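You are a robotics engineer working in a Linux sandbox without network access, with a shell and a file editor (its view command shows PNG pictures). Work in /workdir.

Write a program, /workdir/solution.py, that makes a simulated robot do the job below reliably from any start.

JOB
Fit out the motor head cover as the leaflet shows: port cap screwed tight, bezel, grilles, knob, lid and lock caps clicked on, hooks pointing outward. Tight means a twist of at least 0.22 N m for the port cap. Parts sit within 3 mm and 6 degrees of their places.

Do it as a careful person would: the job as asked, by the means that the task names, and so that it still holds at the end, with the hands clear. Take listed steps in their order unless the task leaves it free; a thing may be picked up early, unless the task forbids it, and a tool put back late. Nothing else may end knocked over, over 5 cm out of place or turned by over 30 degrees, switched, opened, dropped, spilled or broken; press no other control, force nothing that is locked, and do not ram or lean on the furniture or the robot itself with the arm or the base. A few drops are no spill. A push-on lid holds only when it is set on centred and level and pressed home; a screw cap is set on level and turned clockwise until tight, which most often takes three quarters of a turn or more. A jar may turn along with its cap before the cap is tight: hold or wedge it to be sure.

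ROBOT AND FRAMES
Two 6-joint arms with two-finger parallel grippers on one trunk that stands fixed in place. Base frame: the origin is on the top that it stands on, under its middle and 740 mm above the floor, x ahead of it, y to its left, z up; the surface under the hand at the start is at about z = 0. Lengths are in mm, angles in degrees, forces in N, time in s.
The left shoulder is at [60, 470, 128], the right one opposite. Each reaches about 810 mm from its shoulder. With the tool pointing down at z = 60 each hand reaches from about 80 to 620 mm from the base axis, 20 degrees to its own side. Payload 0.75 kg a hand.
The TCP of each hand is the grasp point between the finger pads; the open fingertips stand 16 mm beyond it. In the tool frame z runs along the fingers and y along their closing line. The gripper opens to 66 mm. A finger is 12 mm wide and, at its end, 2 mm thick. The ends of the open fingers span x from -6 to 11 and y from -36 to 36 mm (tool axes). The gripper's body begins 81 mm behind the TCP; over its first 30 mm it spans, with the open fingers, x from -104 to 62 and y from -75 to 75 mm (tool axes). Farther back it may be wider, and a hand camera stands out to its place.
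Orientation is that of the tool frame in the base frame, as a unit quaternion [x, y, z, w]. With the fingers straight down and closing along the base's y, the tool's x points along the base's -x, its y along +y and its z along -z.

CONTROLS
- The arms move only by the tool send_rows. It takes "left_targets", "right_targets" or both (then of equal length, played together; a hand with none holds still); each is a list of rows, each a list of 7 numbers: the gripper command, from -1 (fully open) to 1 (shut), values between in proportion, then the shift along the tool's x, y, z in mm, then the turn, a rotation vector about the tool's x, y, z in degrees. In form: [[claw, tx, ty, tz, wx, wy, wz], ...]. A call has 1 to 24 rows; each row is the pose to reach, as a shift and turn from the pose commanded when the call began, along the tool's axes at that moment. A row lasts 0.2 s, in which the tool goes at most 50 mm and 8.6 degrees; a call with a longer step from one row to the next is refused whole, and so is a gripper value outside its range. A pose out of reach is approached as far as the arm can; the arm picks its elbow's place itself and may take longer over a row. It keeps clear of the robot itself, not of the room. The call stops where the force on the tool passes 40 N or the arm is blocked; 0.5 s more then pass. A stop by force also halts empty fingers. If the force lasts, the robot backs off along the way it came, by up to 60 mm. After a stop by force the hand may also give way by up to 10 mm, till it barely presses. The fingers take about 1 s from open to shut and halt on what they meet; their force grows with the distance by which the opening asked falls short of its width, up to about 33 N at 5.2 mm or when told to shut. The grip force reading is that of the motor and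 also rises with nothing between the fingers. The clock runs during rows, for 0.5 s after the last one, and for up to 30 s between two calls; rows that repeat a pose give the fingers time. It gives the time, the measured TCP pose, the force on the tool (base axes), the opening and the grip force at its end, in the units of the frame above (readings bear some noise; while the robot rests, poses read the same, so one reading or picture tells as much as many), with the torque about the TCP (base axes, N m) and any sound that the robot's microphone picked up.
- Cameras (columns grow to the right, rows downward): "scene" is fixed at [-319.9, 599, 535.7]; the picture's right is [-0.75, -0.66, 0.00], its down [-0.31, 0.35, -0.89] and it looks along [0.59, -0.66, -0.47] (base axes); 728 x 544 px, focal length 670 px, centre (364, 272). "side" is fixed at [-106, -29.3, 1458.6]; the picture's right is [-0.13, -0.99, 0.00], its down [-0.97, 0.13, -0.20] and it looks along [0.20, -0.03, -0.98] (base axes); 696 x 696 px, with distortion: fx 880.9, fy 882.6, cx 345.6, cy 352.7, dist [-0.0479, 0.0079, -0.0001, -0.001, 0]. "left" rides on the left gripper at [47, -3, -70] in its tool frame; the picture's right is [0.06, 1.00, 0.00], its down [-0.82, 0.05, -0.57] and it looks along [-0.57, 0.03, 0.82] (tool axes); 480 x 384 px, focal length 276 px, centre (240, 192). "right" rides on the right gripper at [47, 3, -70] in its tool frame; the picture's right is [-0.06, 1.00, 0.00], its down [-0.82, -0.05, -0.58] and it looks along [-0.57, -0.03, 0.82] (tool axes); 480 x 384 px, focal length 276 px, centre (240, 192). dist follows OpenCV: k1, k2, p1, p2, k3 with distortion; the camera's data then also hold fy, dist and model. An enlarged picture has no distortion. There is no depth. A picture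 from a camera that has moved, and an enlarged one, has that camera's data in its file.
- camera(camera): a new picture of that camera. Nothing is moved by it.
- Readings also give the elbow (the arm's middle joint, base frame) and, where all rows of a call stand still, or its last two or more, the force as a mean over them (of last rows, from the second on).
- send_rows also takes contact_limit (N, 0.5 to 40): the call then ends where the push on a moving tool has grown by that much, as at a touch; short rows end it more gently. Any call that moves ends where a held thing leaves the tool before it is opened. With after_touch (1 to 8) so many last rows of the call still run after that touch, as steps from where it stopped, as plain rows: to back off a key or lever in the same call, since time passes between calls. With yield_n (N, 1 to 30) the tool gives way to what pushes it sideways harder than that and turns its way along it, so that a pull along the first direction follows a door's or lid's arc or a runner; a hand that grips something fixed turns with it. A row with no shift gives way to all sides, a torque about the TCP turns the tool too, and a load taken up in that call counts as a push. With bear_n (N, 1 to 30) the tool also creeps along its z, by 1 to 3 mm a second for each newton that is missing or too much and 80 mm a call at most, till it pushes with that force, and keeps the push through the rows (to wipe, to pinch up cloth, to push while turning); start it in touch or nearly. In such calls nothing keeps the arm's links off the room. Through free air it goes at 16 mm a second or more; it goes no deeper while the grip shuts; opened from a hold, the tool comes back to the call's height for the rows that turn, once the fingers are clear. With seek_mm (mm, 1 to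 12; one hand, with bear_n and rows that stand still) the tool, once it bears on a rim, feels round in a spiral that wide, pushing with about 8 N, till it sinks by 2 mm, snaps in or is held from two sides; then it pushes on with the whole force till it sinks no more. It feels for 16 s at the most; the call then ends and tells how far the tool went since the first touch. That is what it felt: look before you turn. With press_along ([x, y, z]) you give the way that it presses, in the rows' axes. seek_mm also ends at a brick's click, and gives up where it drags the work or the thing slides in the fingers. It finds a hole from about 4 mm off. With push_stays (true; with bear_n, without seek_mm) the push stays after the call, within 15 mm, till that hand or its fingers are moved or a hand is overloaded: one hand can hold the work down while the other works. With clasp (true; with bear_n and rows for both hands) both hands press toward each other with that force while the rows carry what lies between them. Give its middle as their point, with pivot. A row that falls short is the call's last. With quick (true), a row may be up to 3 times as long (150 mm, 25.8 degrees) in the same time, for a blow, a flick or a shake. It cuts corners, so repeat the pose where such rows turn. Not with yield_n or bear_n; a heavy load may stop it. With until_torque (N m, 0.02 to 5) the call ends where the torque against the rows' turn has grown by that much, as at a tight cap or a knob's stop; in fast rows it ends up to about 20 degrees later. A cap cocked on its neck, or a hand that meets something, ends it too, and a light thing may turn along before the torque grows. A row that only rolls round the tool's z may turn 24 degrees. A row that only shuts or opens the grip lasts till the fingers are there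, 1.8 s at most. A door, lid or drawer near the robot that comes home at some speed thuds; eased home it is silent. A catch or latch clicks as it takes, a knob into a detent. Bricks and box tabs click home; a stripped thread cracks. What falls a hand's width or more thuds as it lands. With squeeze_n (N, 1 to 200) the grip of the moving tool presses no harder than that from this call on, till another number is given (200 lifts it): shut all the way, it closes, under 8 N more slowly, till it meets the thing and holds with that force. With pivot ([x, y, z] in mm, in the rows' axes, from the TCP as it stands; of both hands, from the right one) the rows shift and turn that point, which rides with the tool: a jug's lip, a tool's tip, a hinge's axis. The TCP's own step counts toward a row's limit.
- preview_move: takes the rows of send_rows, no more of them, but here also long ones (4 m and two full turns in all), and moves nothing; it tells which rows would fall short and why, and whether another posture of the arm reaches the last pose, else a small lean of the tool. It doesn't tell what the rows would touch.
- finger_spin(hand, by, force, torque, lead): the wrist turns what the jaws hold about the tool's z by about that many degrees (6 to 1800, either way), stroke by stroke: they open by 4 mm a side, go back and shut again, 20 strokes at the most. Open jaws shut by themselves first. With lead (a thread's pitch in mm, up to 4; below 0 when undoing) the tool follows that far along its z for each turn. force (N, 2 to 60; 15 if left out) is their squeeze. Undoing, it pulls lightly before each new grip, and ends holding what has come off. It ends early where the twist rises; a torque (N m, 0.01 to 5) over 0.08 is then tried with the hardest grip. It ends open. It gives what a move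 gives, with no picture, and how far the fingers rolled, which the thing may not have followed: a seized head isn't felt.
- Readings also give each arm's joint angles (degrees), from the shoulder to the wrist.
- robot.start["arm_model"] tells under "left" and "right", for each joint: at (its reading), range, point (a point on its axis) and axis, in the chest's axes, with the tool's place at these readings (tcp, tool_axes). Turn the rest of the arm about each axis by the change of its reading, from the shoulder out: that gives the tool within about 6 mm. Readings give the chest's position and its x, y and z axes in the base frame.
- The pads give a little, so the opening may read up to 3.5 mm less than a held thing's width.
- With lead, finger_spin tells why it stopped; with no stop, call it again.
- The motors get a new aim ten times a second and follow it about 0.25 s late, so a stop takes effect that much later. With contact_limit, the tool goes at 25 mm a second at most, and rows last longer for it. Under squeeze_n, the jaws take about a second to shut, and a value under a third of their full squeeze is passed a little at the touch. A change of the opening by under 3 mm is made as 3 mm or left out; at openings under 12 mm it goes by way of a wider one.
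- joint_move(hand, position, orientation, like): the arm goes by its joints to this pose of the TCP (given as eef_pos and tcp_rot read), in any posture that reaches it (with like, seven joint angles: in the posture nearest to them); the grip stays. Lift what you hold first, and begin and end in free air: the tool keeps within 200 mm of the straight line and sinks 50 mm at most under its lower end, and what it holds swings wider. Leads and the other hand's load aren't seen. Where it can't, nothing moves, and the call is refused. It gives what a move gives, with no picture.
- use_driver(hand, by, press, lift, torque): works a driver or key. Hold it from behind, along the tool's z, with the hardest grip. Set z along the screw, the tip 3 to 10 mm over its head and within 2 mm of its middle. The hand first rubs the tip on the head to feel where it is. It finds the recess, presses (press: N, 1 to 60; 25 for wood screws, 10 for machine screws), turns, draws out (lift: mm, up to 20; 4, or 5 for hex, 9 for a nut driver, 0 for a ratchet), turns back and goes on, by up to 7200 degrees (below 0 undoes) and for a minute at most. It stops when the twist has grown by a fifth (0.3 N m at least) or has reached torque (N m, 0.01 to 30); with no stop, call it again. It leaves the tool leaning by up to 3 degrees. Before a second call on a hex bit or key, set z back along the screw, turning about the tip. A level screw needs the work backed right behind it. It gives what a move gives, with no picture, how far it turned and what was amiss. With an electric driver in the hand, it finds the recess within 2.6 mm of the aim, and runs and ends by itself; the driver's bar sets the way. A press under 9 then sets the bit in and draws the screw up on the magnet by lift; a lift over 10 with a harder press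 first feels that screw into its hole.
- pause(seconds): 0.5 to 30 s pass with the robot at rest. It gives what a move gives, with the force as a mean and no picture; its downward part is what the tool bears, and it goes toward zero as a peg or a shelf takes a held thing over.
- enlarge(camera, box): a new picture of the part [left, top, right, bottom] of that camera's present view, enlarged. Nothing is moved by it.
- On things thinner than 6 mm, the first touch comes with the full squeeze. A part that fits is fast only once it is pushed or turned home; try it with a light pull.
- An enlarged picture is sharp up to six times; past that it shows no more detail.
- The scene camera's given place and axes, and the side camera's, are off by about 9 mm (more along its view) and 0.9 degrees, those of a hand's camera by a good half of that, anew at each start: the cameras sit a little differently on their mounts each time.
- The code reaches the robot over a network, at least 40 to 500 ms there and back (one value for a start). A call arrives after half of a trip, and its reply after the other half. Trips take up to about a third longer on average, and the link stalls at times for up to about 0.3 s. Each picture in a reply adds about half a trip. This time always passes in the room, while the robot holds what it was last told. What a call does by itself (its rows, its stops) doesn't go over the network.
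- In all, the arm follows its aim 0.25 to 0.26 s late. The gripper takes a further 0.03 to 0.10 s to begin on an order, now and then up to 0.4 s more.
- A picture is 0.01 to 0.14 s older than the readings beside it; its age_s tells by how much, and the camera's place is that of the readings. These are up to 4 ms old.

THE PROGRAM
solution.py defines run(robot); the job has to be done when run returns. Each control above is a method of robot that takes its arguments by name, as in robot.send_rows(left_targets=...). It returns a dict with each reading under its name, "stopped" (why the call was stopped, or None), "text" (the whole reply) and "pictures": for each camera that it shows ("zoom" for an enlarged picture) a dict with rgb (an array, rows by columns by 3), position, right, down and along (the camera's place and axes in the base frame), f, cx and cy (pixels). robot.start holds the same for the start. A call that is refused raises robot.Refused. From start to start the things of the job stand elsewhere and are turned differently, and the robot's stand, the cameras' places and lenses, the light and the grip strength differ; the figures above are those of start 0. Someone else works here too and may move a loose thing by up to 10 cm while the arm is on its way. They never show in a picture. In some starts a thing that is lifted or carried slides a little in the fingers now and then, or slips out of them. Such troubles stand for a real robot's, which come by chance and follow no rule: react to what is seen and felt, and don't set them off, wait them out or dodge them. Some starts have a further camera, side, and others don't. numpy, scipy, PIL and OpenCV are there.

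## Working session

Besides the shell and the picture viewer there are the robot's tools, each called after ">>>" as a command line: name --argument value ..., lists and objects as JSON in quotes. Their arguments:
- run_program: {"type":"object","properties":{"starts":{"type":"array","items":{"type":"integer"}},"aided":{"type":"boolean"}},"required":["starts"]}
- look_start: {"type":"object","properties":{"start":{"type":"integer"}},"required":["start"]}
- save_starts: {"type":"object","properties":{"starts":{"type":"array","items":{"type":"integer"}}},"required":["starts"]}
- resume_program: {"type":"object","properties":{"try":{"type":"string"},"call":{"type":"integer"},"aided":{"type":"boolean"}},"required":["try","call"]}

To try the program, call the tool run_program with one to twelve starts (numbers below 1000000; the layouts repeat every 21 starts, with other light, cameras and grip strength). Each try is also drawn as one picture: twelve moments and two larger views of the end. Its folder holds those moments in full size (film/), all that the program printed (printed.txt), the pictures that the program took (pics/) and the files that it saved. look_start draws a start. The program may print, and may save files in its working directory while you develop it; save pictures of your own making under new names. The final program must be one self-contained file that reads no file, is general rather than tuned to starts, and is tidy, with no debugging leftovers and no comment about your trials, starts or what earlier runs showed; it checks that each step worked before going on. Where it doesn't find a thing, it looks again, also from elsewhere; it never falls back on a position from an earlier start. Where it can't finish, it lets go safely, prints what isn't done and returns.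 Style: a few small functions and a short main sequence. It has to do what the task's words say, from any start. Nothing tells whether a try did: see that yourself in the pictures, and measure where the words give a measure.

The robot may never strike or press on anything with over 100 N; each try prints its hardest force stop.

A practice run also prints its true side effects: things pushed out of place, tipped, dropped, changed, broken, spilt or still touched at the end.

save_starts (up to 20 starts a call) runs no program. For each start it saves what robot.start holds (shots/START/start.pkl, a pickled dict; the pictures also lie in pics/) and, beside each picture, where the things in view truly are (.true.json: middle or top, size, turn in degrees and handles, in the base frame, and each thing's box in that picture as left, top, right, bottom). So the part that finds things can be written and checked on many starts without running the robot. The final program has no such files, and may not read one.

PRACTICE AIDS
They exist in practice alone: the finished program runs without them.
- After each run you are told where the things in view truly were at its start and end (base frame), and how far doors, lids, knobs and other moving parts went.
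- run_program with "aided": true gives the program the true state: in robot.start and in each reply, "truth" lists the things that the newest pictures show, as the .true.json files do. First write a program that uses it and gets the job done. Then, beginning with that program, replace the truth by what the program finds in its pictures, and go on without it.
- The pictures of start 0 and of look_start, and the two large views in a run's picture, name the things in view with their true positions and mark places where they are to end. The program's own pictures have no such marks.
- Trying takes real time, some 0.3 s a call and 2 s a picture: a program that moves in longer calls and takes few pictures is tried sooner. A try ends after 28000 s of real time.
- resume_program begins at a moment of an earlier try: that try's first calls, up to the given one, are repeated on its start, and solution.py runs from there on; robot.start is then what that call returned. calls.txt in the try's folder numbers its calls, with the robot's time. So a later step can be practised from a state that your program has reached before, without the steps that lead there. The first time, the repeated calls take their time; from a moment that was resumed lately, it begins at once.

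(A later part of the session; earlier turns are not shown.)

```bash
cd /workdir && ls && wc -l src/* dev/* && cat src/a_geometry.py src/b_models.py
```

```text
dev
log.txt
pics
runs
shots
solution.py
src
start0
   186 src/a_geometry.py
   106 src/b_models.py
   125 src/c_vision.py
   196 src/d_arm.py
    66 src/e_world.py
   118 src/f_calibrate.py
    60 dev/base0.py
     4 dev/build.py
    46 dev/bundle.py
   282 dev/cover.pkl
    53 dev/cover.py
    15 dev/covfit.py
    26 dev/fingers.py
    29 dev/hooks.py
    14 dev/jid.py
    33 dev/kin.py
     1 dev/kin0.pkl
    30 dev/kin2.py
    29 dev/lib.py
    65 dev/parts.py
    16 dev/t1.py
    23 dev/t2.py
    21 dev/t3.py
    18 dev/t4.py
    10 dev/util.py
    23 dev/x1.py
    43 dev/x2.py
    24 dev/x3.py
  1662 total
"""Fits out the motor head cover with two soft arms, guided by their hand cameras.

Poses are 4 x 4 matrices, lengths mm, angles degrees.  The world's frame lies on the bench under the middle of the
cover, with x toward the port; a part's frame lies in the middle of its foot, with the world's axes when it is fitted.
"""
import functools
import itertools
from dataclasses import dataclass, field

import cv2
import numpy as np
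from scipy.optimize import least_squares
from scipy.spatial import ConvexHull
from scipy.spatial.transform import Rotation

norm = np.linalg.norm


# ---------------------------------------------------------------- poses

def shift(x=0., y=0., z=0.):
    pose = np.eye(4)
    pose[:3, 3] = x, y, z
    return pose


def turn(axis, angle):
    i, j = {'x': (1, 2), 'y': (2, 0), 'z': (0, 1)}[axis]
    c, s = np.cos(np.radians(angle)), np.sin(np.radians(angle))
    pose = np.eye(4)
    pose[i, i], pose[i, j], pose[j, i], pose[j, j] = c, -s, s, c
    return pose


def inv(pose):
    out = np.eye(4)
    out[:3, :3] = pose[:3, :3].T
    out[:3, 3] = -pose[:3, 3] @ pose[:3, :3]
    return out


def to_pose(vector):
    """The pose of a shift and a rotation vector."""
    pose = shift(*vector[:3])
    pose[:3, :3] = cv2.Rodrigues(np.radians(np.asarray(vector[3:], float)))[0]
    return pose


def to_vector(pose):
    return np.r_[pose[:3, 3], Rotation.from_matrix(pose[:3, :3]).as_rotvec(degrees=True)]


def apply(pose, points):
    return np.asarray(points, float) @ pose[:3, :3].T + pose[:3, 3]


def yaw_of(pose):
    return np.degrees(np.arctan2(pose[1, 0] - pose[0, 1], pose[0, 0] + pose[1, 1]))


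def tilt_of(pose):
    return np.degrees(np.arccos(np.clip(pose[2, 2], -1, 1)))


def wrap(angle, period=360.):
    return (angle + period / 2) % period - period / 2


def doubt(sigmas, frame=np.eye(4)):
    """Columns of likely small motions, from their sizes along and about the axes of a frame."""
    axes, origin = frame[:3, :3], frame[:3, 3]
    swing = np.radians(np.cross(origin, axes.T).T)
    return np.block([[axes, swing], [np.zeros((3, 3)), axes]]) * np.asarray(sigmas, float)


# ---------------------------------------------------------------- shapes

def rect(dx, dy, z, x=0., y=0.):
    return np.array([[x + i * dx / 2, y + j * dy / 2, z] for i, j in ((1, 1), (-1, 1), (-1, -1), (1, -1))])


def circle(r, z, x=0., y=0., n=32):
    a = np.arange(n) * 2 * np.pi / n
    r = r * (1 + (np.pi / n) ** 2 / 3)
    return np.c_[x + r * np.cos(a), y + r * np.sin(a), np.full(n, float(z))]


def box(dx, dy, z0, z1, bevel=0., x=0., y=0.):
    b = 2 * bevel
    levels = [(dx - b, dy - b, z0), (dx - b, dy - b, z1)]
    if bevel:
        levels += [(dx - i, dy - b + i, z) for i in (0, b) for z in (z0 + bevel, z1 - bevel)]
    return np.vstack([rect(*level, x, y) for level in levels])


def lathe(*profile, x=0., y=0., n=32):
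    return np.vstack([circle(r, z, x, y, n) for r, z in profile])


def planes_of(corners):
    return np.unique(ConvexHull(corners).equations.round(5), axis=0).astype('f4')


def crossing(planes, points, eye):
    """Where the rays from the points (0) to the eye (1) enter and leave a convex body."""
    start = points @ planes[:, :3].T + planes[:, 3]
    rate = planes[:, :3] @ eye + planes[:, 3] - start
    at = -start / np.where(np.abs(rate) < 1e-6, 1e-6, rate)
    return np.where(rate <= -1e-6, at, -9).max(1), np.where(rate > -1e-6, at, 9).min(1)


class Shape:
    """A body as a camera sees it: convex solids with holes that hide things, and edges to look for."""
    UP = np.array([0., 0., 1.])

    def __init__(self):
        self.solids, self.corners, self.edges = [], np.zeros((0, 3)), np.zeros((0, 14))

    def add_edges(self, a, b, left, right, smooth=0., width=0.):
        columns = np.broadcast_arrays(a, b, left, right)
        self.edges = np.vstack([self.edges, np.c_[np.hstack(columns), smooth + 0 * a[:, 0], width + 0 * a[:, 0]]])
        return self

    def solid(self, corners, drawn=True):
        centre = (corners.min(0) + corners.max(0)) / 2
        self.solids.append((planes_of(corners), [], centre, norm(corners - centre, axis=1).max()))
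        self.corners = np.vstack([self.corners, corners])
        if not drawn:
            return self
        hull = ConvexHull(corners)
        face, side = np.nonzero(hull.neighbors > np.arange(len(hull.simplices))[:, None])
        left, right = hull.equations[face, :3], hull.equations[hull.neighbors[face, side], :3]
        a, b = (corners[hull.simplices[face, (side + k) % 3]] for k in (1, 2))
        flat = (left * right).sum(1)
        real = flat < 0.9999
        return self.add_edges(a[real], b[real], left[real], right[real], flat[real] > 0.92)

    def hole(self, rim, depth, drawn=True):
        """Cuts a hole down into the last solid."""
        self.solids[-1][1].append(planes_of(np.vstack([rim + self.UP, rim - self.UP * depth])))
        return self.line(rim) if drawn else self

    def line(self, loop, width=0.):
        """A closed line seen from above: a step in colour or, with a width, a bright rim."""
        return self.add_edges(loop, np.roll(loop, -1, 0), self.UP, self.UP, width=width)

    def hides(self, points, eye, margin=-0.1):
        points, eye = points.astype('f4'), eye.astype('f4')
        hidden = np.zeros(len(points), bool)
        rays = (eye - points) / norm(eye - points, axis=1)[:, None]
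        grow = np.float32([0, 0, 0, margin])
        for planes, holes, centre, radius in self.solids:
            along = rays @ (centre - eye)
            near = np.nonzero((norm(centre - eye) ** 2 - along ** 2 < (radius + margin + 1) ** 2) & ~hidden)[0]
            if len(near):
                enter, leave = crossing(planes - grow, points[near], eye)
                enter, leave = np.maximum(enter, 0), np.minimum(leave, 1)
                hit = leave > enter
                for hole in holes:
                    first, last = crossing(hole + grow, points[near], eye)
                    hit &= (first > enter) | (last < leave)
                hidden[near] = hit
        return hidden

    def distance(self, points, most=60.):
        """How far each point is outside at the least, holes taken as filled."""
        gaps = np.full(len(points), most)
        for planes, _, centre, radius in self.solids:
            near = norm(points - centre, axis=1) < radius + most
            gaps[near] = np.minimum(gaps[near], (points[near] @ planes[:, :3].T + planes[:, 3]).max(1))
        return gaps

    def outline(self, eye, spacing):
        """Points on the edges seen from the eye, an angle apart, with the edges' directions and widths."""
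        a, b, left, right = (self.edges[:, k:k + 3] for k in (0, 3, 6, 9))
        view = eye - (a + b) / 2
        front, other = (left * view).sum(1) > 0, (right * view).sum(1) > 0
        shown = np.where(self.edges[:, 12] > 0, front ^ other, front | other)
        length = shown * norm(np.cross(b - a, view), axis=1) / (view * view).sum(1)
        ends = np.cumsum(length)
        marks = np.arange(spacing / 2, ends[-1], spacing)
        k = np.searchsorted(ends, marks)
        points = b[k] + (a - b)[k] * ((ends[k] - marks) / length[k])[:, None]
        seen = ~self.hides(points, eye)
        k = k[seen]
        return points[seen], (b - a)[k] / norm((b - a)[k], axis=1)[:, None], self.edges[k, 13]


# ---------------------------------------------------------------- the hand, the cover and the parts

def peg(radius, z0, z1, bevel, **where):
    return lathe((radius, z0), (radius, z1 - bevel), (radius - bevel, z1), **where)


@functools.lru_cache
def fingers(opening):
    tip, root, carriage = rect(10.1, .55, 16, 3.85, .28), rect(35.8, 15.3, -30, .8, 11.85), rect(56, 18.5, -47, 3, 14.8)
    shape = Shape()
    for side in (1, -1):
        shape.solid((np.vstack([tip, root]) + [0, opening / 2, 0]) * [1, side, 1])
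        shape.solid((np.vstack([root, carriage, carriage - [0, 0, 12]]) + [0, opening / 2, 0]) * [1, side, 1], False)
    shape.edges = shape.edges[(shape.edges[:, [2, 5]] > 0).any(1)]
    shape.edges[:, 12] = 1
    return shape


def cover_shape():
    shape = Shape().line(circle(134.3, DECK, n=96))
    sockets = [(30.8, 22.8, 9.4, ROW, 63), (30.8, 22.8, 9.4, ROW, 35), (30.8, 28.8, 9.4, ROW, -17),
               (38.8, 38.8, 9.4, ROW, -55)]
    for side in (1, -1):
        sockets += [(42.55, 58.5, 10.4, 52, 62 * side), (25.1, 17.4, 16.4, 0, 117 * side)]
        shape.solid(lathe((5, DECK), (5, DECK + 18), y=80 * side), False)
        shape.solid(lathe((5, DECK + 18), (3.8, DECK + 19.5), y=80 * side))
    for dx, dy, height, x, y in sockets:
        shape.solid(box(dx + 2, dy + 2, DECK, DECK + height - .5, 0, x, y), False)
        shape.hole(rect(dx - 2, dy - 2, DECK + height, x, y), height + 1, False)
        shape.line(rect(dx, dy, DECK + height - .4, x, y), 2.)
    for radius, wall, height, x, y in (7.43, 2., 9.4, ROW, 11), (15.4, 2.5, 20.3, 100, 0):
        shape.solid(lathe((radius + wall / 2, DECK), (radius + wall / 2, DECK + height - .5), x=x, y=y, n=16), False)
        shape.line(circle(radius, DECK + height - .2, x, y), wall)
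    return shape


def switch_shape():
    shape = Shape().solid(box(28, 20, 0, 20, 1))
    for side in (1, -1):
        shape.solid(apply(shift(5 * side, 0, 26) @ turn('y', -10 * side), box(11.2, 14.8, -5, 0, 1)))
    return shape


def outlet_shape():
    shape = Shape().solid(box(36, 36, 0, 16, 1.2)).solid(peg(16, 16, 30, 1.2))
    return shape.line(circle(2.4, 30, 0, 9.5, 12)).line(circle(2.4, 30, 0, -9.5, 12))


def grille_shape():
    shape = Shape().solid(box(50, 66, 0, 24, .4))
    for x in (-15.75, -5.25, 5.25, 15.75):
        shape.line(rect(7.3, 61.5, 24, x))
    return shape


def bezel_shape():
    shape = Shape().solid(box(50, 162, 0, 21, .4))
    for rim in (rect(28.8, 20.8, 21, 0, 63), rect(28.8, 20.8, 21, 0, 35), circle(6.4, 21, 0, 11, 20),
                circle(5.4, 21, 0, -17, 20), circle(16.4, 21, 0, -55)):
        shape.hole(rim, 25)
    return shape


def handle_shape():
    shape = Shape().solid(box(23.6, 131.6, 42.3, 60, 3.6))
    for side in (1, -1):
        shape.solid(box(20, 14, 2, 46, 1.5, 0, 58.6 * side))
        shape.solid(box(24, 28, 0, 8, .3, 0, 79 * side)).hole(circle(5.2, 8, 0, 80 * side, 20), 12)
    return shape


@dataclass(eq=False)
class Kind:
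    name: str
    shape: Shape
    width: float        # between the fingers, which close along its x
    grip: float         # the height at which the fingers' ends take it
    period: float       # the turn after which it looks the same; 0 for a round part


DECK, ROW = 55., -72.
COVER = cover_shape()
COVER_BODY = Shape().solid(lathe((152, 0), (150, 20), (140, DECK - 4), (135, DECK))).solid(lathe((166, 0), (163, 18)))
POLE = Shape().solid(lathe((56, 0), (56, 45), (38, 110), n=16)).solid(np.vstack([circle(26, 110), circle(60, 700, -140)]))
ARM_BASE = Shape().solid(lathe((104, 0), (104, 20), n=16)).solid(lathe((70, 0), (70, 80), (50, 160), n=16))
ARM_BASE.solid(box(130, 110, 0, 45, 0, -135))
LEAFLET = Shape().solid(np.vstack([rect(192, 425, 0, 96), rect(10, 425, 266, 146)]))
UNSEEN_LEAFLET = Shape().solid(np.vstack([rect(200, 700, 0, 270), rect(50, 700, 290, 330)]))
SEAL = Kind('seal', Shape().solid(peg(23, 0, 9, .8)).hole(circle(17.3, 9), 12), 46, 3, 0)
CAP = Kind('port cap', Shape().solid(peg(21.5, 0, 22, 1.5)), 43, 9, 0)
FILTER = Kind('filter', Shape().solid(box(39, 55, 0, 20, .8)).line(rect(33.5, 49.5, 20)), 39, 14, 180)
GRILLE = Kind('grille', grille_shape(), 50, 12, 180)
RED_SWITCH = Kind('red switch', switch_shape(), 28, 14, 180)
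GREEN_SWITCH = Kind('green switch', switch_shape(), 28, 14, 180)
LENS = Kind('lens', Shape().solid(lathe((6, 0), (6, 21), (3.6, 23.3), (.1, 24))), 12, 15, 0)
CONTROLLER = Kind('controller', Shape().solid(box(28, 26, 0, 16, 1.1)).solid(peg(5, 16, 21, .8, n=20))
                  .solid(peg(3, 21, 32, .8, n=20)), 28, 12, 180)
OUTLET = Kind('outlet', outlet_shape(), 36, 12, 180)
BEZEL = Kind('bezel', bezel_shape(), 50, 11, 360)
KNOB = Kind('knob', Shape().solid(peg(12.6, 0, 16, 1.5)), 25, 7, 0)
LID = Kind('lid', Shape().solid(peg(19.5, 0, 14, 1.5)), 39, 6, 0)
HANDLE = Kind('handle', handle_shape(), 24, 49, 180)
LOCK = Kind('lock cap', Shape().solid(peg(10, 0, 18, 1.5)), 20, 9, 0)
HOOK = Kind('hook', Shape().solid(box(22, 14, 0, 42, 1.3)).solid(box(21.5, 22, 35, 41.95, 1.3, 0, -15)), 22, 28, 360)
```

```bash
cd /workdir && cat src/c_vision.py src/d_arm.py
```

```text
# ---------------------------------------------------------------- fitting shapes to pictures

class Picture:
    def __init__(self, data):
        self.f, self.centre = data['f'], np.array([data['cx'], data['cy']]) - 0.5
        self.pose = shift(*data['position'])
        self.pose[:3, :3] = Rotation.from_matrix(np.c_[data['right'], data['down'], data['along']]).as_matrix()
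        self.rgb = cv2.GaussianBlur(np.asarray(data['rgb'], 'f4'), (0, 0), 0.7)
        self.tone = 100 * np.log(self.rgb + 40)
        self.size = np.array(self.rgb.shape[1::-1])

    def project(self, points):
        """Pixels of points given in the camera's frame."""
        return self.centre + self.f * points[..., :2] / np.maximum(points[..., 2:], 1.)

    def shows(self, pixels, border=3):
        return ((pixels > border) & (pixels < self.size - 1 - border)).all(-1)

    def edges_near(self, pixels, normals, widths, reach, keep=6):
        """Offsets and strengths (0 to 1) of the clearest steps or bright rims across each pixel."""
        steps = np.arange(-reach - 8, reach + 9, dtype=float)
        line = pixels[:, None] + steps[:, None] * normals[:, None]
        aside = 1.5 * normals[:, None, ::-1] * [1, -1]
        before, middle, after = (sample(self.tone, line + k * aside) for k in (-1, 0, 1))
        slope = np.gradient((before + middle + after) / 3, axis=1)
        signal = np.sqrt(3 * slope.var(2) + slope.mean(2) ** 2)
        skew = np.sqrt(((after - before) ** 2).mean(2)) / 3
        rims = np.nonzero(widths > 0)[0]
        if len(rims):
            rise = np.ascontiguousarray(slope[rims].mean(2))
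            grid = np.stack(np.meshgrid(np.arange(len(steps)), np.arange(len(rims))), -1)
            half = np.clip(widths[rims] / 2, 1.2, 7)[:, None, None] * [1, 0]
            signal[rims] = np.sqrt(sample(rise, grid - half).clip(0) * (-sample(rise, grid + half)).clip(0))
        low, peak, high = signal[:, 7:-9], signal[:, 8:-8], signal[:, 9:-7]
        clear = (peak - 1.5 * skew[:, 8:-8] - 0.3).clip(0) * ((peak > low) & (peak >= high))
        offsets = steps[8:-8] + ((high - low) / (2 * np.maximum(2 * peak - low - high, 1e-6))).clip(-.5, .5)
        best = np.argsort(-clear, axis=1)[:, :keep]
        clear = np.take_along_axis(clear, best, 1)
        return np.take_along_axis(offsets, best, 1).astype('f4'), (clear / (clear + 2.5)).astype('f4')


def sample(image, pixels):
    return cv2.remap(image, np.asarray(pixels, 'f4'), None, cv2.INTER_LINEAR, borderMode=cv2.BORDER_REPLICATE)


def in_view(picture, points, blockers):
    """Which points of the camera's frame lie in the picture and behind none of the (shape, pose, margin) blockers."""
    seen = picture.shows(picture.project(points)) & (points[:, 2] > 15)
    for shape, pose, margin in blockers:
        back = inv(pose)
        seen[seen] = ~shape.hides(apply(back, points[seen]), back[:3, 3], margin)
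    return seen


def trace(picture, shape, pose, blockers, most=500):
    """A shape's visible edge points: pixels, normals, widths, and how they move across with a motion of the shape."""
    points, along, widths = shape.outline(inv(pose)[:3, 3], 2.5 / picture.f)
    seen = np.nonzero(picture.shows(picture.project(apply(pose, points))))[0]
    seen = seen[::len(seen) // (2 * most) + 1]
    seen = seen[in_view(picture, apply(pose, points[seen]), blockers)]
    seen = seen[np.linspace(0, len(seen) - 1, min(most, len(seen))).astype(int)]
    points, spots = points[seen], apply(pose, points[seen])
    across = np.cross(spots, along[seen] @ pose[:3, :3].T)
    across /= np.maximum(norm(across[:, :2], axis=1), 1e-9)[:, None]
    pull = across @ pose[:3, :3] * (picture.f / spots[:, 2:])
    slopes = np.c_[pull, np.radians(np.cross(points, pull))]
    return picture.project(spots), across[:, :2], widths[seen] * norm(pull, axis=1), slopes


@dataclass
class Fit:
    pose: np.ndarray
    score: float = 0.       # the share of the visible edges that the picture bears out
    count: int = 0          # how many edge points were visible
    spread: np.ndarray = field(default_factory=lambda: 1e4 * np.eye(6))


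def match(slopes, offsets, strengths, guesses, origin, blurs):
    """Slides each guess toward the edges near it; gives the best one, its score and its information matrix."""
    slopes, unit = slopes.astype('f4'), np.eye(slopes.shape[1])
    worth = min(1., 60 / len(slopes))
    for blur in blurs:
        gaps = offsets - (guesses.astype('f4') @ slopes.T)[..., None]
        belief = strengths * np.exp(gaps * gaps * np.float32(-0.5 / blur ** 2))
        total = belief.sum(2) + 1e-9
        weight = total / (total + 0.25) * (worth / (0.6 * blur) ** 2)
        information = (slopes.T * weight[:, None]) @ slopes + unit
        push = (weight * (belief * gaps).sum(2) / total) @ slopes - (guesses + origin)
        guesses = guesses + np.linalg.solve(information, push[..., None])[..., 0]
    scores = belief.max(2).mean(1)
    best = np.argmax(scores - 0.003 * ((guesses + origin) ** 2).sum(1))
    return guesses[best], float(scores[best]), information[best]


def fit(picture, shape, pose, motions, blockers=(), tries=40):
    """Refines a shape's pose in the camera's frame; motions (see doubt) tell how far it may be off."""
    found, moved = Fit(pose), np.zeros(motions.shape[1])
    for stage in range(3):
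        pixels, normals, widths, slopes = trace(picture, shape, found.pose, blockers, (160, 260, 500)[stage])
        if len(pixels) < 12:
            return Fit(pose)
        slopes = slopes @ motions
        scatter = np.sqrt((slopes ** 2).sum(1).mean()) + 1e-6
        wide = (min(scatter, 18.), min(scatter, 2.5), 0.)[stage]
        guesses = np.random.default_rng(stage).normal(size=((tries, tries // 2 + 1, 1)[stage], len(moved)))
        if stage == 1:
            guesses = guesses @ np.linalg.cholesky(np.linalg.inv(information)).T
        guesses *= wide / (np.sqrt(((guesses @ slopes.T) ** 2).mean()) + 1e-9)
        guesses[0] = 0
        blurs = np.geomspace(*((max(wide / 2, 1.5), 1.2, 10), (1.3, 0.8, 6), (0.9, 0.7, 6))[stage])
        offsets, strengths = picture.edges_near(pixels, normals, widths, int(2.5 * wide) + 4, (6, 4, 3)[stage])
        step, score, information = match(slopes, offsets, strengths, guesses, moved, blurs)
        moved = moved + step
        found = Fit(found.pose @ screw(motions @ step), score, len(pixels),
                    motions @ np.linalg.solve(information, motions.T))
    return found


def screw(motion):
    """The pose that a steady motion (shift and turn at once) leads to."""
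    pose = to_pose(motion)
    pose[:3, 3] = to_pose(motion / 2)[:3, :3] @ motion[:3]
    return pose


# ---------------------------------------------------------------- the arms

DOWN = np.diag([-1., 1., -1., 1.])
TIP = np.array([3.85, 0., 16.])                         # between the fingers' ends, in the tool's frame
LIMITS = np.array([[-165, -95, 22, -150, 12, -168], [165, 66, 170, 150, 122, 168]])
STIFFNESS = np.array([2000, 3800, 3800, 800, 1300, 450])  # N mm for each degree that a joint is off its aim
PLAY = np.array([.36, .5, .25, .12, .15, .25])          # how far friction keeps a joint behind its aim
WEIGHTS = np.array([[0, 0, 0], [1030, 0, 3200], [0, 0, 2080], [0, 0, 0], [0, 0, 0], [-100, 0, 450]])  # N mm, link by link
MOUNTS = {'left': to_pose([47.38, -2.8, -70.3, -28.07, -26.46, 83.61]),
          'right': to_pose([47.38, 2.8, -70.3, -26.89, -28.53, 90.23])}


class Trouble(Exception):
    """Something did not go as planned."""


def links(q):
    """The frames of the joints in the shoulder's frame; the last is the tool's."""
    return list(itertools.accumulate((
        turn('z', q[0]), turn('y', q[1]), shift(60, 0, 300) @ turn('y', q[2]), turn('z', q[3]),
        shift(z=300) @ turn('y', q[4]), turn('z', q[5]) @ shift(z=199.75)), np.matmul))


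def solve_joints(tool, stretch=1.):
    """The joint angles, elbow up, for a pose in the shoulder's frame; as near as may be where it is too far."""
    wrist, upper, crook = apply(tool, [0, 0, -199.75]), np.hypot(300, 60), np.arctan2(60, 300)
    bend = np.arccos(np.clip((wrist @ wrist - upper ** 2 - 300 ** 2) / (600 * upper), -1, stretch))
    pitch = np.arctan2(np.hypot(*wrist[:2]), wrist[2]) - np.arctan2(300 * np.sin(bend), upper + 300 * np.cos(bend))
    q = np.degrees([np.arctan2(wrist[1], wrist[0]), pitch - crook, bend + crook])
    rest = turn('y', -q[1] - q[2]) @ turn('z', -q[0]) @ tool
    spins = np.degrees([np.arctan2(rest[1, 2], rest[0, 2]), np.arctan2(rest[2, 1], -rest[2, 0])])
    return np.array([*q, spins[0], tilt_of(rest), spins[1]])


def give(q, force, point, torque=(0, 0, 0)):
    """How far the joints yield to their weight and to a force at a point and a torque, in the shoulder's frame."""
    frames = np.array(links(q))
    weights = np.cumsum((frames[:, :3, :3] @ WEIGHTS[:, :, None])[::-1, :, 0], 0)[::-1]
    torques = np.cross(weights, [0, 0, -1]) + np.cross(point - frames[:, :3, 3], force) + torque
    return (torques * frames[range(6), :3, (2, 1, 1, 2, 1, 2)]).sum(1) / STIFFNESS


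def sag(q):
    return give(q, np.zeros(3), np.zeros(3))


def pointing(tip, heading, lean=0., roll=0.):
    """The tool's pose with the fingers' ends at tip, its camera looking toward the heading, the wrist leaning back."""
    return shift(*tip) @ turn('z', heading) @ turn('y', -lean) @ turn('x', roll) @ DOWN @ shift(*-TIP)


class Arm:
    def __init__(self, robot, hand):
        self.robot, self.hand, self.side = robot, hand, 1 if hand == 'left' else -1
        self.shoulder = shift(60, 470 * self.side, 128)
        self.model = Calibration(self.shoulder, MOUNTS[hand])
        self.claw, self.trim = -1., np.zeros(6)
        self.read(robot.start)
        self.aim = self.q

    def read(self, reply):
        pose = shift(*reply[self.hand + '_eef_pos'])
        pose[:3, :3] = Rotation.from_quat(reply[self.hand + '_tcp_rot']).as_matrix()
        self.q = solve_joints(inv(self.shoulder) @ pose)
        self.opening, self.reply = reply[self.hand + '_opening'], reply

    @property
    def tool(self):
        return self.model.tool(self.q)

    def joints(self, pose):
        return solve_joints(inv(self.model.base) @ pose, .965) - self.model.offsets

    def reaches(self, pose):
        q = self.joints(pose)
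        return (q > LIMITS[0]).all() and (q < LIMITS[1]).all() and q[2] + self.model.offsets[2] > 27

    def bearing(self, point):
        way = point[:2] - self.model.base[:2, 3]
        return np.degrees(np.arctan2(way[1], way[0]))

    def reset(self, q):
        """Moves by the joints, after which the commanded pose is known exactly."""
        pose = self.shoulder @ links(q)[-1]
        self.read(self.robot.joint_move(hand=self.hand, position=pose[:3, 3].tolist(),
                                        orientation=Rotation.from_matrix(pose[:3, :3]).as_quat().tolist()))
        self.aim = q

    def send(self, aims, **options):
        """Plays joint aims, one a row, with rows put between those that lie too far apart."""
        steps = []
        for before, after in zip([self.aim, *aims], aims):
            step = to_vector(inv(links(before)[-1]) @ links(after)[-1])
            count = int(max(norm(step[:3]) / 44, norm(step[3:]) / 7.6)) + 1
            steps += list(np.linspace(before, after, count + 1)[1:])
        for first in range(0, len(steps), 24):
            batch, back = steps[first:first + 24], inv(links(self.aim)[-1])
            rows = [[self.claw, *to_vector(back @ links(q)[-1]).round(4).tolist()] for q in batch]
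            self.read(self.robot.send_rows(**{self.hand + '_targets': rows}, **options))
            self.aim = batch[-1]
            if self.reply['stopped'] or 'out of reach' in self.reply['text']:
                self.aim = self.q
                raise Trouble(self.reply['stopped'] or 'a move fell short')

    def aims_along(self, path):
        """The aims that make the joints follow a path in spite of their weight and friction."""
        moves = np.diff([self.q, *path], axis=0)
        return [q - sag(q) + self.trim + PLAY * np.tanh(move / .15) for q, move in zip(path, moves)]

    def line(self, start, end, step=12.):
        """The joints along a straight line."""
        way = to_vector(inv(start) @ end)
        count = int(max(norm(way[:3]) / step, norm(way[3:]) / 5)) + 1
        return [self.joints(start @ to_pose(way * (k + 1) / count)) for k in range(count)]

    def swing(self, start, end):
        """The joints along an even turn of all of them, eased at both ends."""
        first, last = self.joints(start), self.joints(end)
        poses = [links(q)[-1] for q in np.linspace(first, last, 6)]
        steps = np.array([to_vector(inv(a) @ b) for a, b in zip(poses, poses[1:])])
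        count = int(5 * max(norm(steps[:, :3], axis=1).max() / 40, norm(steps[:, 3:], axis=1).max() / 7)) + 2
        pace = np.r_[.5, np.ones(count - 2), .5]
        return list(first + np.outer(np.cumsum(pace) / pace.sum(), last - first))

    def follow(self, path, **options):
        self.send(self.aims_along(path), **options)

    def settle(self, pose, size=1.):
        """Shakes the friction out of the joints about a pose, and learns from where they come to rest."""
        q = self.joints(pose)
        shake = size * np.array([.6, 1.3, .6, .3, .3, .5])
        self.send([q - sag(q) + self.trim + shake * k for k in (1.1, -.95, .8, -.7, .6, -.5, .4, 0)])
        self.trim = (self.trim + .5 * (q - self.q)).clip(-1, 1)

    def set_opening(self, opening):
        self.claw = float(np.clip(1 - opening / 33, -1, 1))

    def grip(self, opening, **options):
        self.set_opening(opening)
        self.send([self.aim], **options)

    def look(self, window=None):
        if window is None:
            reply = self.robot.camera(camera=self.hand)
        else:
            reply = self.robot.enlarge(camera=self.hand, box=[int(edge) for edge in window])
        picture = Picture(next(iter(reply['pictures'].values())))
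        picture.q = self.q = solve_joints(inv(self.shoulder) @ picture.pose @ inv(MOUNTS[self.hand]))
        picture.pose, picture.opening = self.model.camera(self.q), round(self.opening, 1)
        picture.fingers = (fingers(picture.opening), inv(self.model.mount), 1.)
        return picture


class Calibration:
    """Where an arm's tool and camera truly are: the shoulder's pose, the joints' offsets and the camera's mount."""

    def __init__(self, base, mount, mount_doubt=np.zeros((6, 6))):
        self.first, self.sights, self.values, self.spread = (base, mount, mount_doubt), [], np.zeros(17), np.eye(17)
        self.base, self.offsets, self.mount = self.unpack(self.values)

    def unpack(self, values):
        base, mount, mount_doubt = self.first
        return (base @ to_pose(values[:6] * [25, 25, 3, .6, .6, 6]), np.r_[0, 2.5 * values[6:11]],
                mount @ to_pose(mount_doubt @ values[11:]))

    def tool(self, q):
        return self.base @ links(q + self.offsets)[-1]

    def camera(self, q, values=None):
        base, offsets, mount = self.unpack(self.values if values is None else values)
        return base @ links(q + offsets)[-1] @ mount

    def slopes(self, q):
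        """How the world seems to move, seen from a posture, with each value."""
        camera = self.camera(q)
        return np.array([to_vector(camera @ inv(self.camera(q, self.values + step))) for step in np.eye(17) * 1e-3]).T * 1e3

    def doubt(self, q):
        slopes = self.slopes(q)
        return np.linalg.cholesky(slopes @ self.spread @ slopes.T + np.diag([.5, .5, .5, .03, .03, .03]))

    def learn(self, q, found):
        """Takes in a fit of the cover."""
        floor = doubt([.15] * 3 + [.07] * 3, self.tool(q))
        self.sights.append((q, found.pose, np.linalg.inv(np.linalg.cholesky(found.spread + floor @ floor.T))))
        for _ in range(3 if len(self.sights) < 6 else 1):
            information, push = np.eye(17), -self.values
            for q, seen, whiten in self.sights:
                gap, slopes = whiten @ to_vector(self.camera(q) @ seen), whiten @ self.slopes(q)
                weight = 1 if len(self.sights) < 10 else 1 / max(1, norm(gap) / 4)
                information, push = information + weight * slopes.T @ slopes, push + weight * gap @ slopes
            self.spread = np.linalg.inv(information)
            self.values = self.values + self.spread @ push
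        self.base, self.offsets, self.mount = self.unpack(self.values)
```

```bash
cd /workdir && cat src/e_world.py src/f_calibrate.py
```

```text
# ---------------------------------------------------------------- moving among things

@dataclass(eq=False)
class Thing:
    kind: Kind
    pose: np.ndarray
    fitted: bool = False


@functools.lru_cache
def hand_balls(opening):
    """The hand as balls (x, y, z, radius) in the tool's frame."""
    balls = [(0, y, -108, 28) for y in range(-50, 51, 25)] + [(-45, 0, -108, 28), (-78, 0, -108, 30), (50, 0, -84, 18),
                                                              (35, 0, -110, 28), (0, 0, -150, 38), (0, 0, -200, 38)]
    for z in (16, 11, 5, -2, -10, -20, -30, -45, -60, -75):
        x0, x1, y0, y1 = (np.interp(z, (-47, -30, 16), edge) for edge in
                          ((-25, -17.1, -1.2), (31, 18.7, 8.9), (5.5, 4.2, 0), (24, 19.5, 2)))
        balls += [(x, side * (y + opening / 2), z, 0)
                  for x in np.linspace(x0, x1, 4) for y in (y0, y1) for side in (1, -1)]
    return np.array(balls, float)


class World:
    """What is known of the things on the bench."""

    def __init__(self):
        self.things = []
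        self.fixtures = {'cover': (COVER_BODY, np.eye(4)), 'sockets': (COVER, np.eye(4)),
                         'leaflet': (UNSEEN_LEAFLET, np.eye(4))}

    def bodies(self, but=None):
        return [*self.fixtures.values(), *((thing.kind.shape, thing.pose) for thing in self.things if thing is not but)]

    def clearance(self, points, radii=0., but=None):
        return min((shape.distance(apply(inv(pose), points), 70.) - radii).min() for shape, pose in self.bodies(but))

    def hand_clearance(self, tool, opening, but=None):
        balls = hand_balls(round(opening))
        return self.clearance(apply(tool, balls[:, :3]), balls[:, 3], but)


def raised(pose, height):
    return shift(z=max(0., height - apply(pose, TIP)[2])) @ pose


def route(arm, world, goal, opening, load=None, grasp=None, margin=12.):
    """The lowest path, straight up, across and straight down, on which the hand and its load keep clear."""
    start, best = arm.tool, (-np.inf, [])
    for height in range(int(min(apply(start, TIP)[2], apply(goal, TIP)[2])), 330, 15):
        first, last = raised(start, height), raised(goal, height)
        across, room = arm.swing(first, last), np.inf
        for q in np.linspace(arm.joints(first), across[-1], 2 * len(across) + 1):
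            tool = arm.model.tool(q)
            room = min(room, world.hand_clearance(tool, opening, load), apply(tool, TIP)[2])
            if load:
                points = apply(tool @ inv(grasp), load.kind.shape.corners)
                room = min(room, world.clearance(points, 0, load), points[:, 2].min())
            if room < min(best[0], margin):
                break
        if room > best[0] + 1 or room >= margin:
            best = room, arm.line(start, first, 20)[:-1] + [arm.joints(first)] + across + arm.line(last, goal, 20)
        if room >= margin:
            break
    return best[1]


# ---------------------------------------------------------------- finding out where the hands truly are

def fit_mount(pictures, mount):
    """The camera's pose in the tool's frame and the doubt left in it, from pictures of the fingers."""
    motions = doubt([2.5, 3, 4.3, .4, .4, .4], mount)
    pose, moved = inv(mount), np.zeros(6)
    for reach, tries, blurs in (50, 150, (9, 1.5)), (8, 1, (2, 1)), (5, 1, (1.2, .8)):
        parts = []
        for picture in pictures:
            pixels, normals, widths, slopes = trace(picture, fingers(picture.opening), pose, (), 90)
            offsets, strengths = picture.edges_near(pixels, normals, widths, reach)
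            parts.append((slopes @ motions, offsets, strengths ** 3))
        guesses = np.random.default_rng(0).normal(size=(tries, 6)) * (np.arange(tries) > 0)[:, None]
        step, score, information = match(*map(np.vstack, zip(*parts)), guesses, moved, np.geomspace(*blurs, 14))
        pose, moved = pose @ screw(motions @ step), moved + step
    left = np.diag([2.5, 3, 4.3, .4, .4, .4]) @ np.linalg.cholesky(np.linalg.inv(information))
    return inv(pose), 1.5 * left, score


def dark_disc(picture):
    """The middle of the dark round patch on the bench that is most like the cover, with the robot's base as the world."""
    grid = np.stack(np.meshgrid(np.arange(-100, 750, 5.), np.arange(-500, 500, 5.), [DECK - 12], indexing='ij'), -1)[:, :, 0]
    points = apply(inv(picture.pose), grid.reshape(-1, 3))
    seen = in_view(picture, points, [picture.fingers]).reshape(grid.shape[:2])
    tone = sample(picture.tone, picture.project(points).reshape(*grid.shape[:2], 2)).max(2)
    dark = np.tanh((np.percentile(tone[seen], 75) - 25 - tone) / 15) * seen
    radius = np.hypot(*np.mgrid[-200:201:5, -200:201:5])
    votes = cv2.filter2D(dark, -1, 1. * (radius < 145) - (np.abs(radius - 180) < 20), borderType=cv2.BORDER_CONSTANT)
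    votes[norm(grid[..., :2] - [320, 0], axis=2) > 260] = -np.inf
    return grid.reshape(-1, 3)[votes.argmax(), :2]


def fit_cover(picture, guesses, motions, enough=.5):
    """The best fit of the cover from a run of guesses, ending early at one that is good enough."""
    best = Fit(np.eye(4))
    for guess in guesses:
        found = fit(picture, COVER, guess, motions, [picture.fingers], 80)
        while found.score > best.score + .01:
            best, found = found, fit(picture, COVER, found.pose, motions * .7, [picture.fingers], 80)
        if best.score > enough:
            break
    return best


def polar(arm, bearing, radius, height, lean):
    """A pose of the tool by its place round the shoulder; a positive bearing leads toward the other arm."""
    return arm.model.base @ turn('z', -arm.side * bearing) @ pointing([radius, 0, height - 128], 0, lean)


def calibrate_mount(arm):
    for bearing in (5, 25, 45):
        arm.follow(arm.swing(arm.tool, polar(arm, bearing, 270, 200, -25)))
        pictures = []
        for opening in (6, 30, 66):
            arm.grip(opening)
            pictures.append(arm.look())
        mount, mount_doubt, score = fit_mount(pictures, MOUNTS[arm.hand])
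        if score > .35:
            arm.model = Calibration(arm.shoulder, mount, mount_doubt)
            return
    raise Trouble('the fingers cannot be made out in the hand camera')


def find_cover(arm):
    """Puts the arm's model into the cover's frame."""
    scatter = np.random.default_rng(0).normal(size=(90, 3)) * np.linspace([8, 8, 8], [30, 30, 25], 90)
    for bearing, radius in (60, 330), (48, 330), (72, 300), (60, 240):
        arm.follow(arm.swing(arm.tool, polar(arm, bearing, radius, 260, -5)))
        picture = arm.look()
        middle = inv(picture.pose) @ shift(*dark_disc(picture))
        found = fit_cover(picture, (middle @ shift(x, y) @ turn('z', yaw) for x, y, yaw in scatter),
                          doubt([8, 8, 8, 2, 2, 5], shift(z=DECK)))
        if found.score > .4:
            cover = picture.pose @ found.pose
            level = shift(*cover[:2, 3]) @ turn('z', yaw_of(cover))
            arm.model = Calibration(inv(level) @ arm.shoulder, *arm.model.first[1:])
            arm.model.learn(picture.q, found)
            return
    raise Trouble('the cover was not found')


def sight_cover(arm, picture, blockers=()):
    """Improves the arm's model by what a picture shows of the cover, and gives the fit."""
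    found = fit(picture, COVER, inv(picture.pose), arm.model.doubt(picture.q), [picture.fingers, *blockers], 120)
    if found.score > .42 and found.count > 150:
        arm.model.learn(picture.q, found)
    return found


def calibrate_joints(arm, world):
    """Looks at the cover from the postures that tell most about the joints' offsets."""
    random, views = np.random.default_rng(1), []
    for x, y, distance, heading, lean, roll in random.uniform(*np.array([[-70, -70, 170, -75, -25, -25],
                                                                         [70, 70, 280, 75, 30, 25]]), (3000, 6)):
        tool = pointing([0, 0, 0], arm.bearing(np.zeros(2)) + heading, lean, roll)
        tool = shift(*[x, y, DECK] - apply(tool @ arm.model.mount, [0, -.15 * distance, distance])) @ tool
        if len(views) < 120 and arm.reaches(tool) and apply(tool, TIP)[2] > 130 and world.hand_clearance(tool, 66) > 30:
            views.append((tool, np.linalg.solve(doubt([.2] * 3 + [.1] * 3, tool), arm.model.slopes(arm.joints(tool)))))
    for _ in range(min(16, len(views))):
        gains = [np.linalg.slogdet(np.eye(6) + slopes @ arm.model.spread @ slopes.T)[1] for _, slopes in views]
        tool, _ = views.pop(np.argsort(gains)[-1 if len(arm.model.sights) > 1 else len(gains) // 8])
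        arm.follow(route(arm, world, tool, 66, margin=25))
        sight_cover(arm, arm.look())
        if len(arm.model.sights) == 9:
            return
    raise Trouble('the cover could not be measured')


def calibrate(arm, world):
    find_cover(arm)
    for refine in (True, False):
        stand = shift(*arm.model.base[:2, 3]) @ turn('z', yaw_of(arm.model.base))
        world.fixtures[arm.hand] = ARM_BASE, stand
        world.fixtures['pole'] = POLE, stand @ shift(*-arm.shoulder[:2, 3])
        if refine:
            calibrate_joints(arm, world)
```

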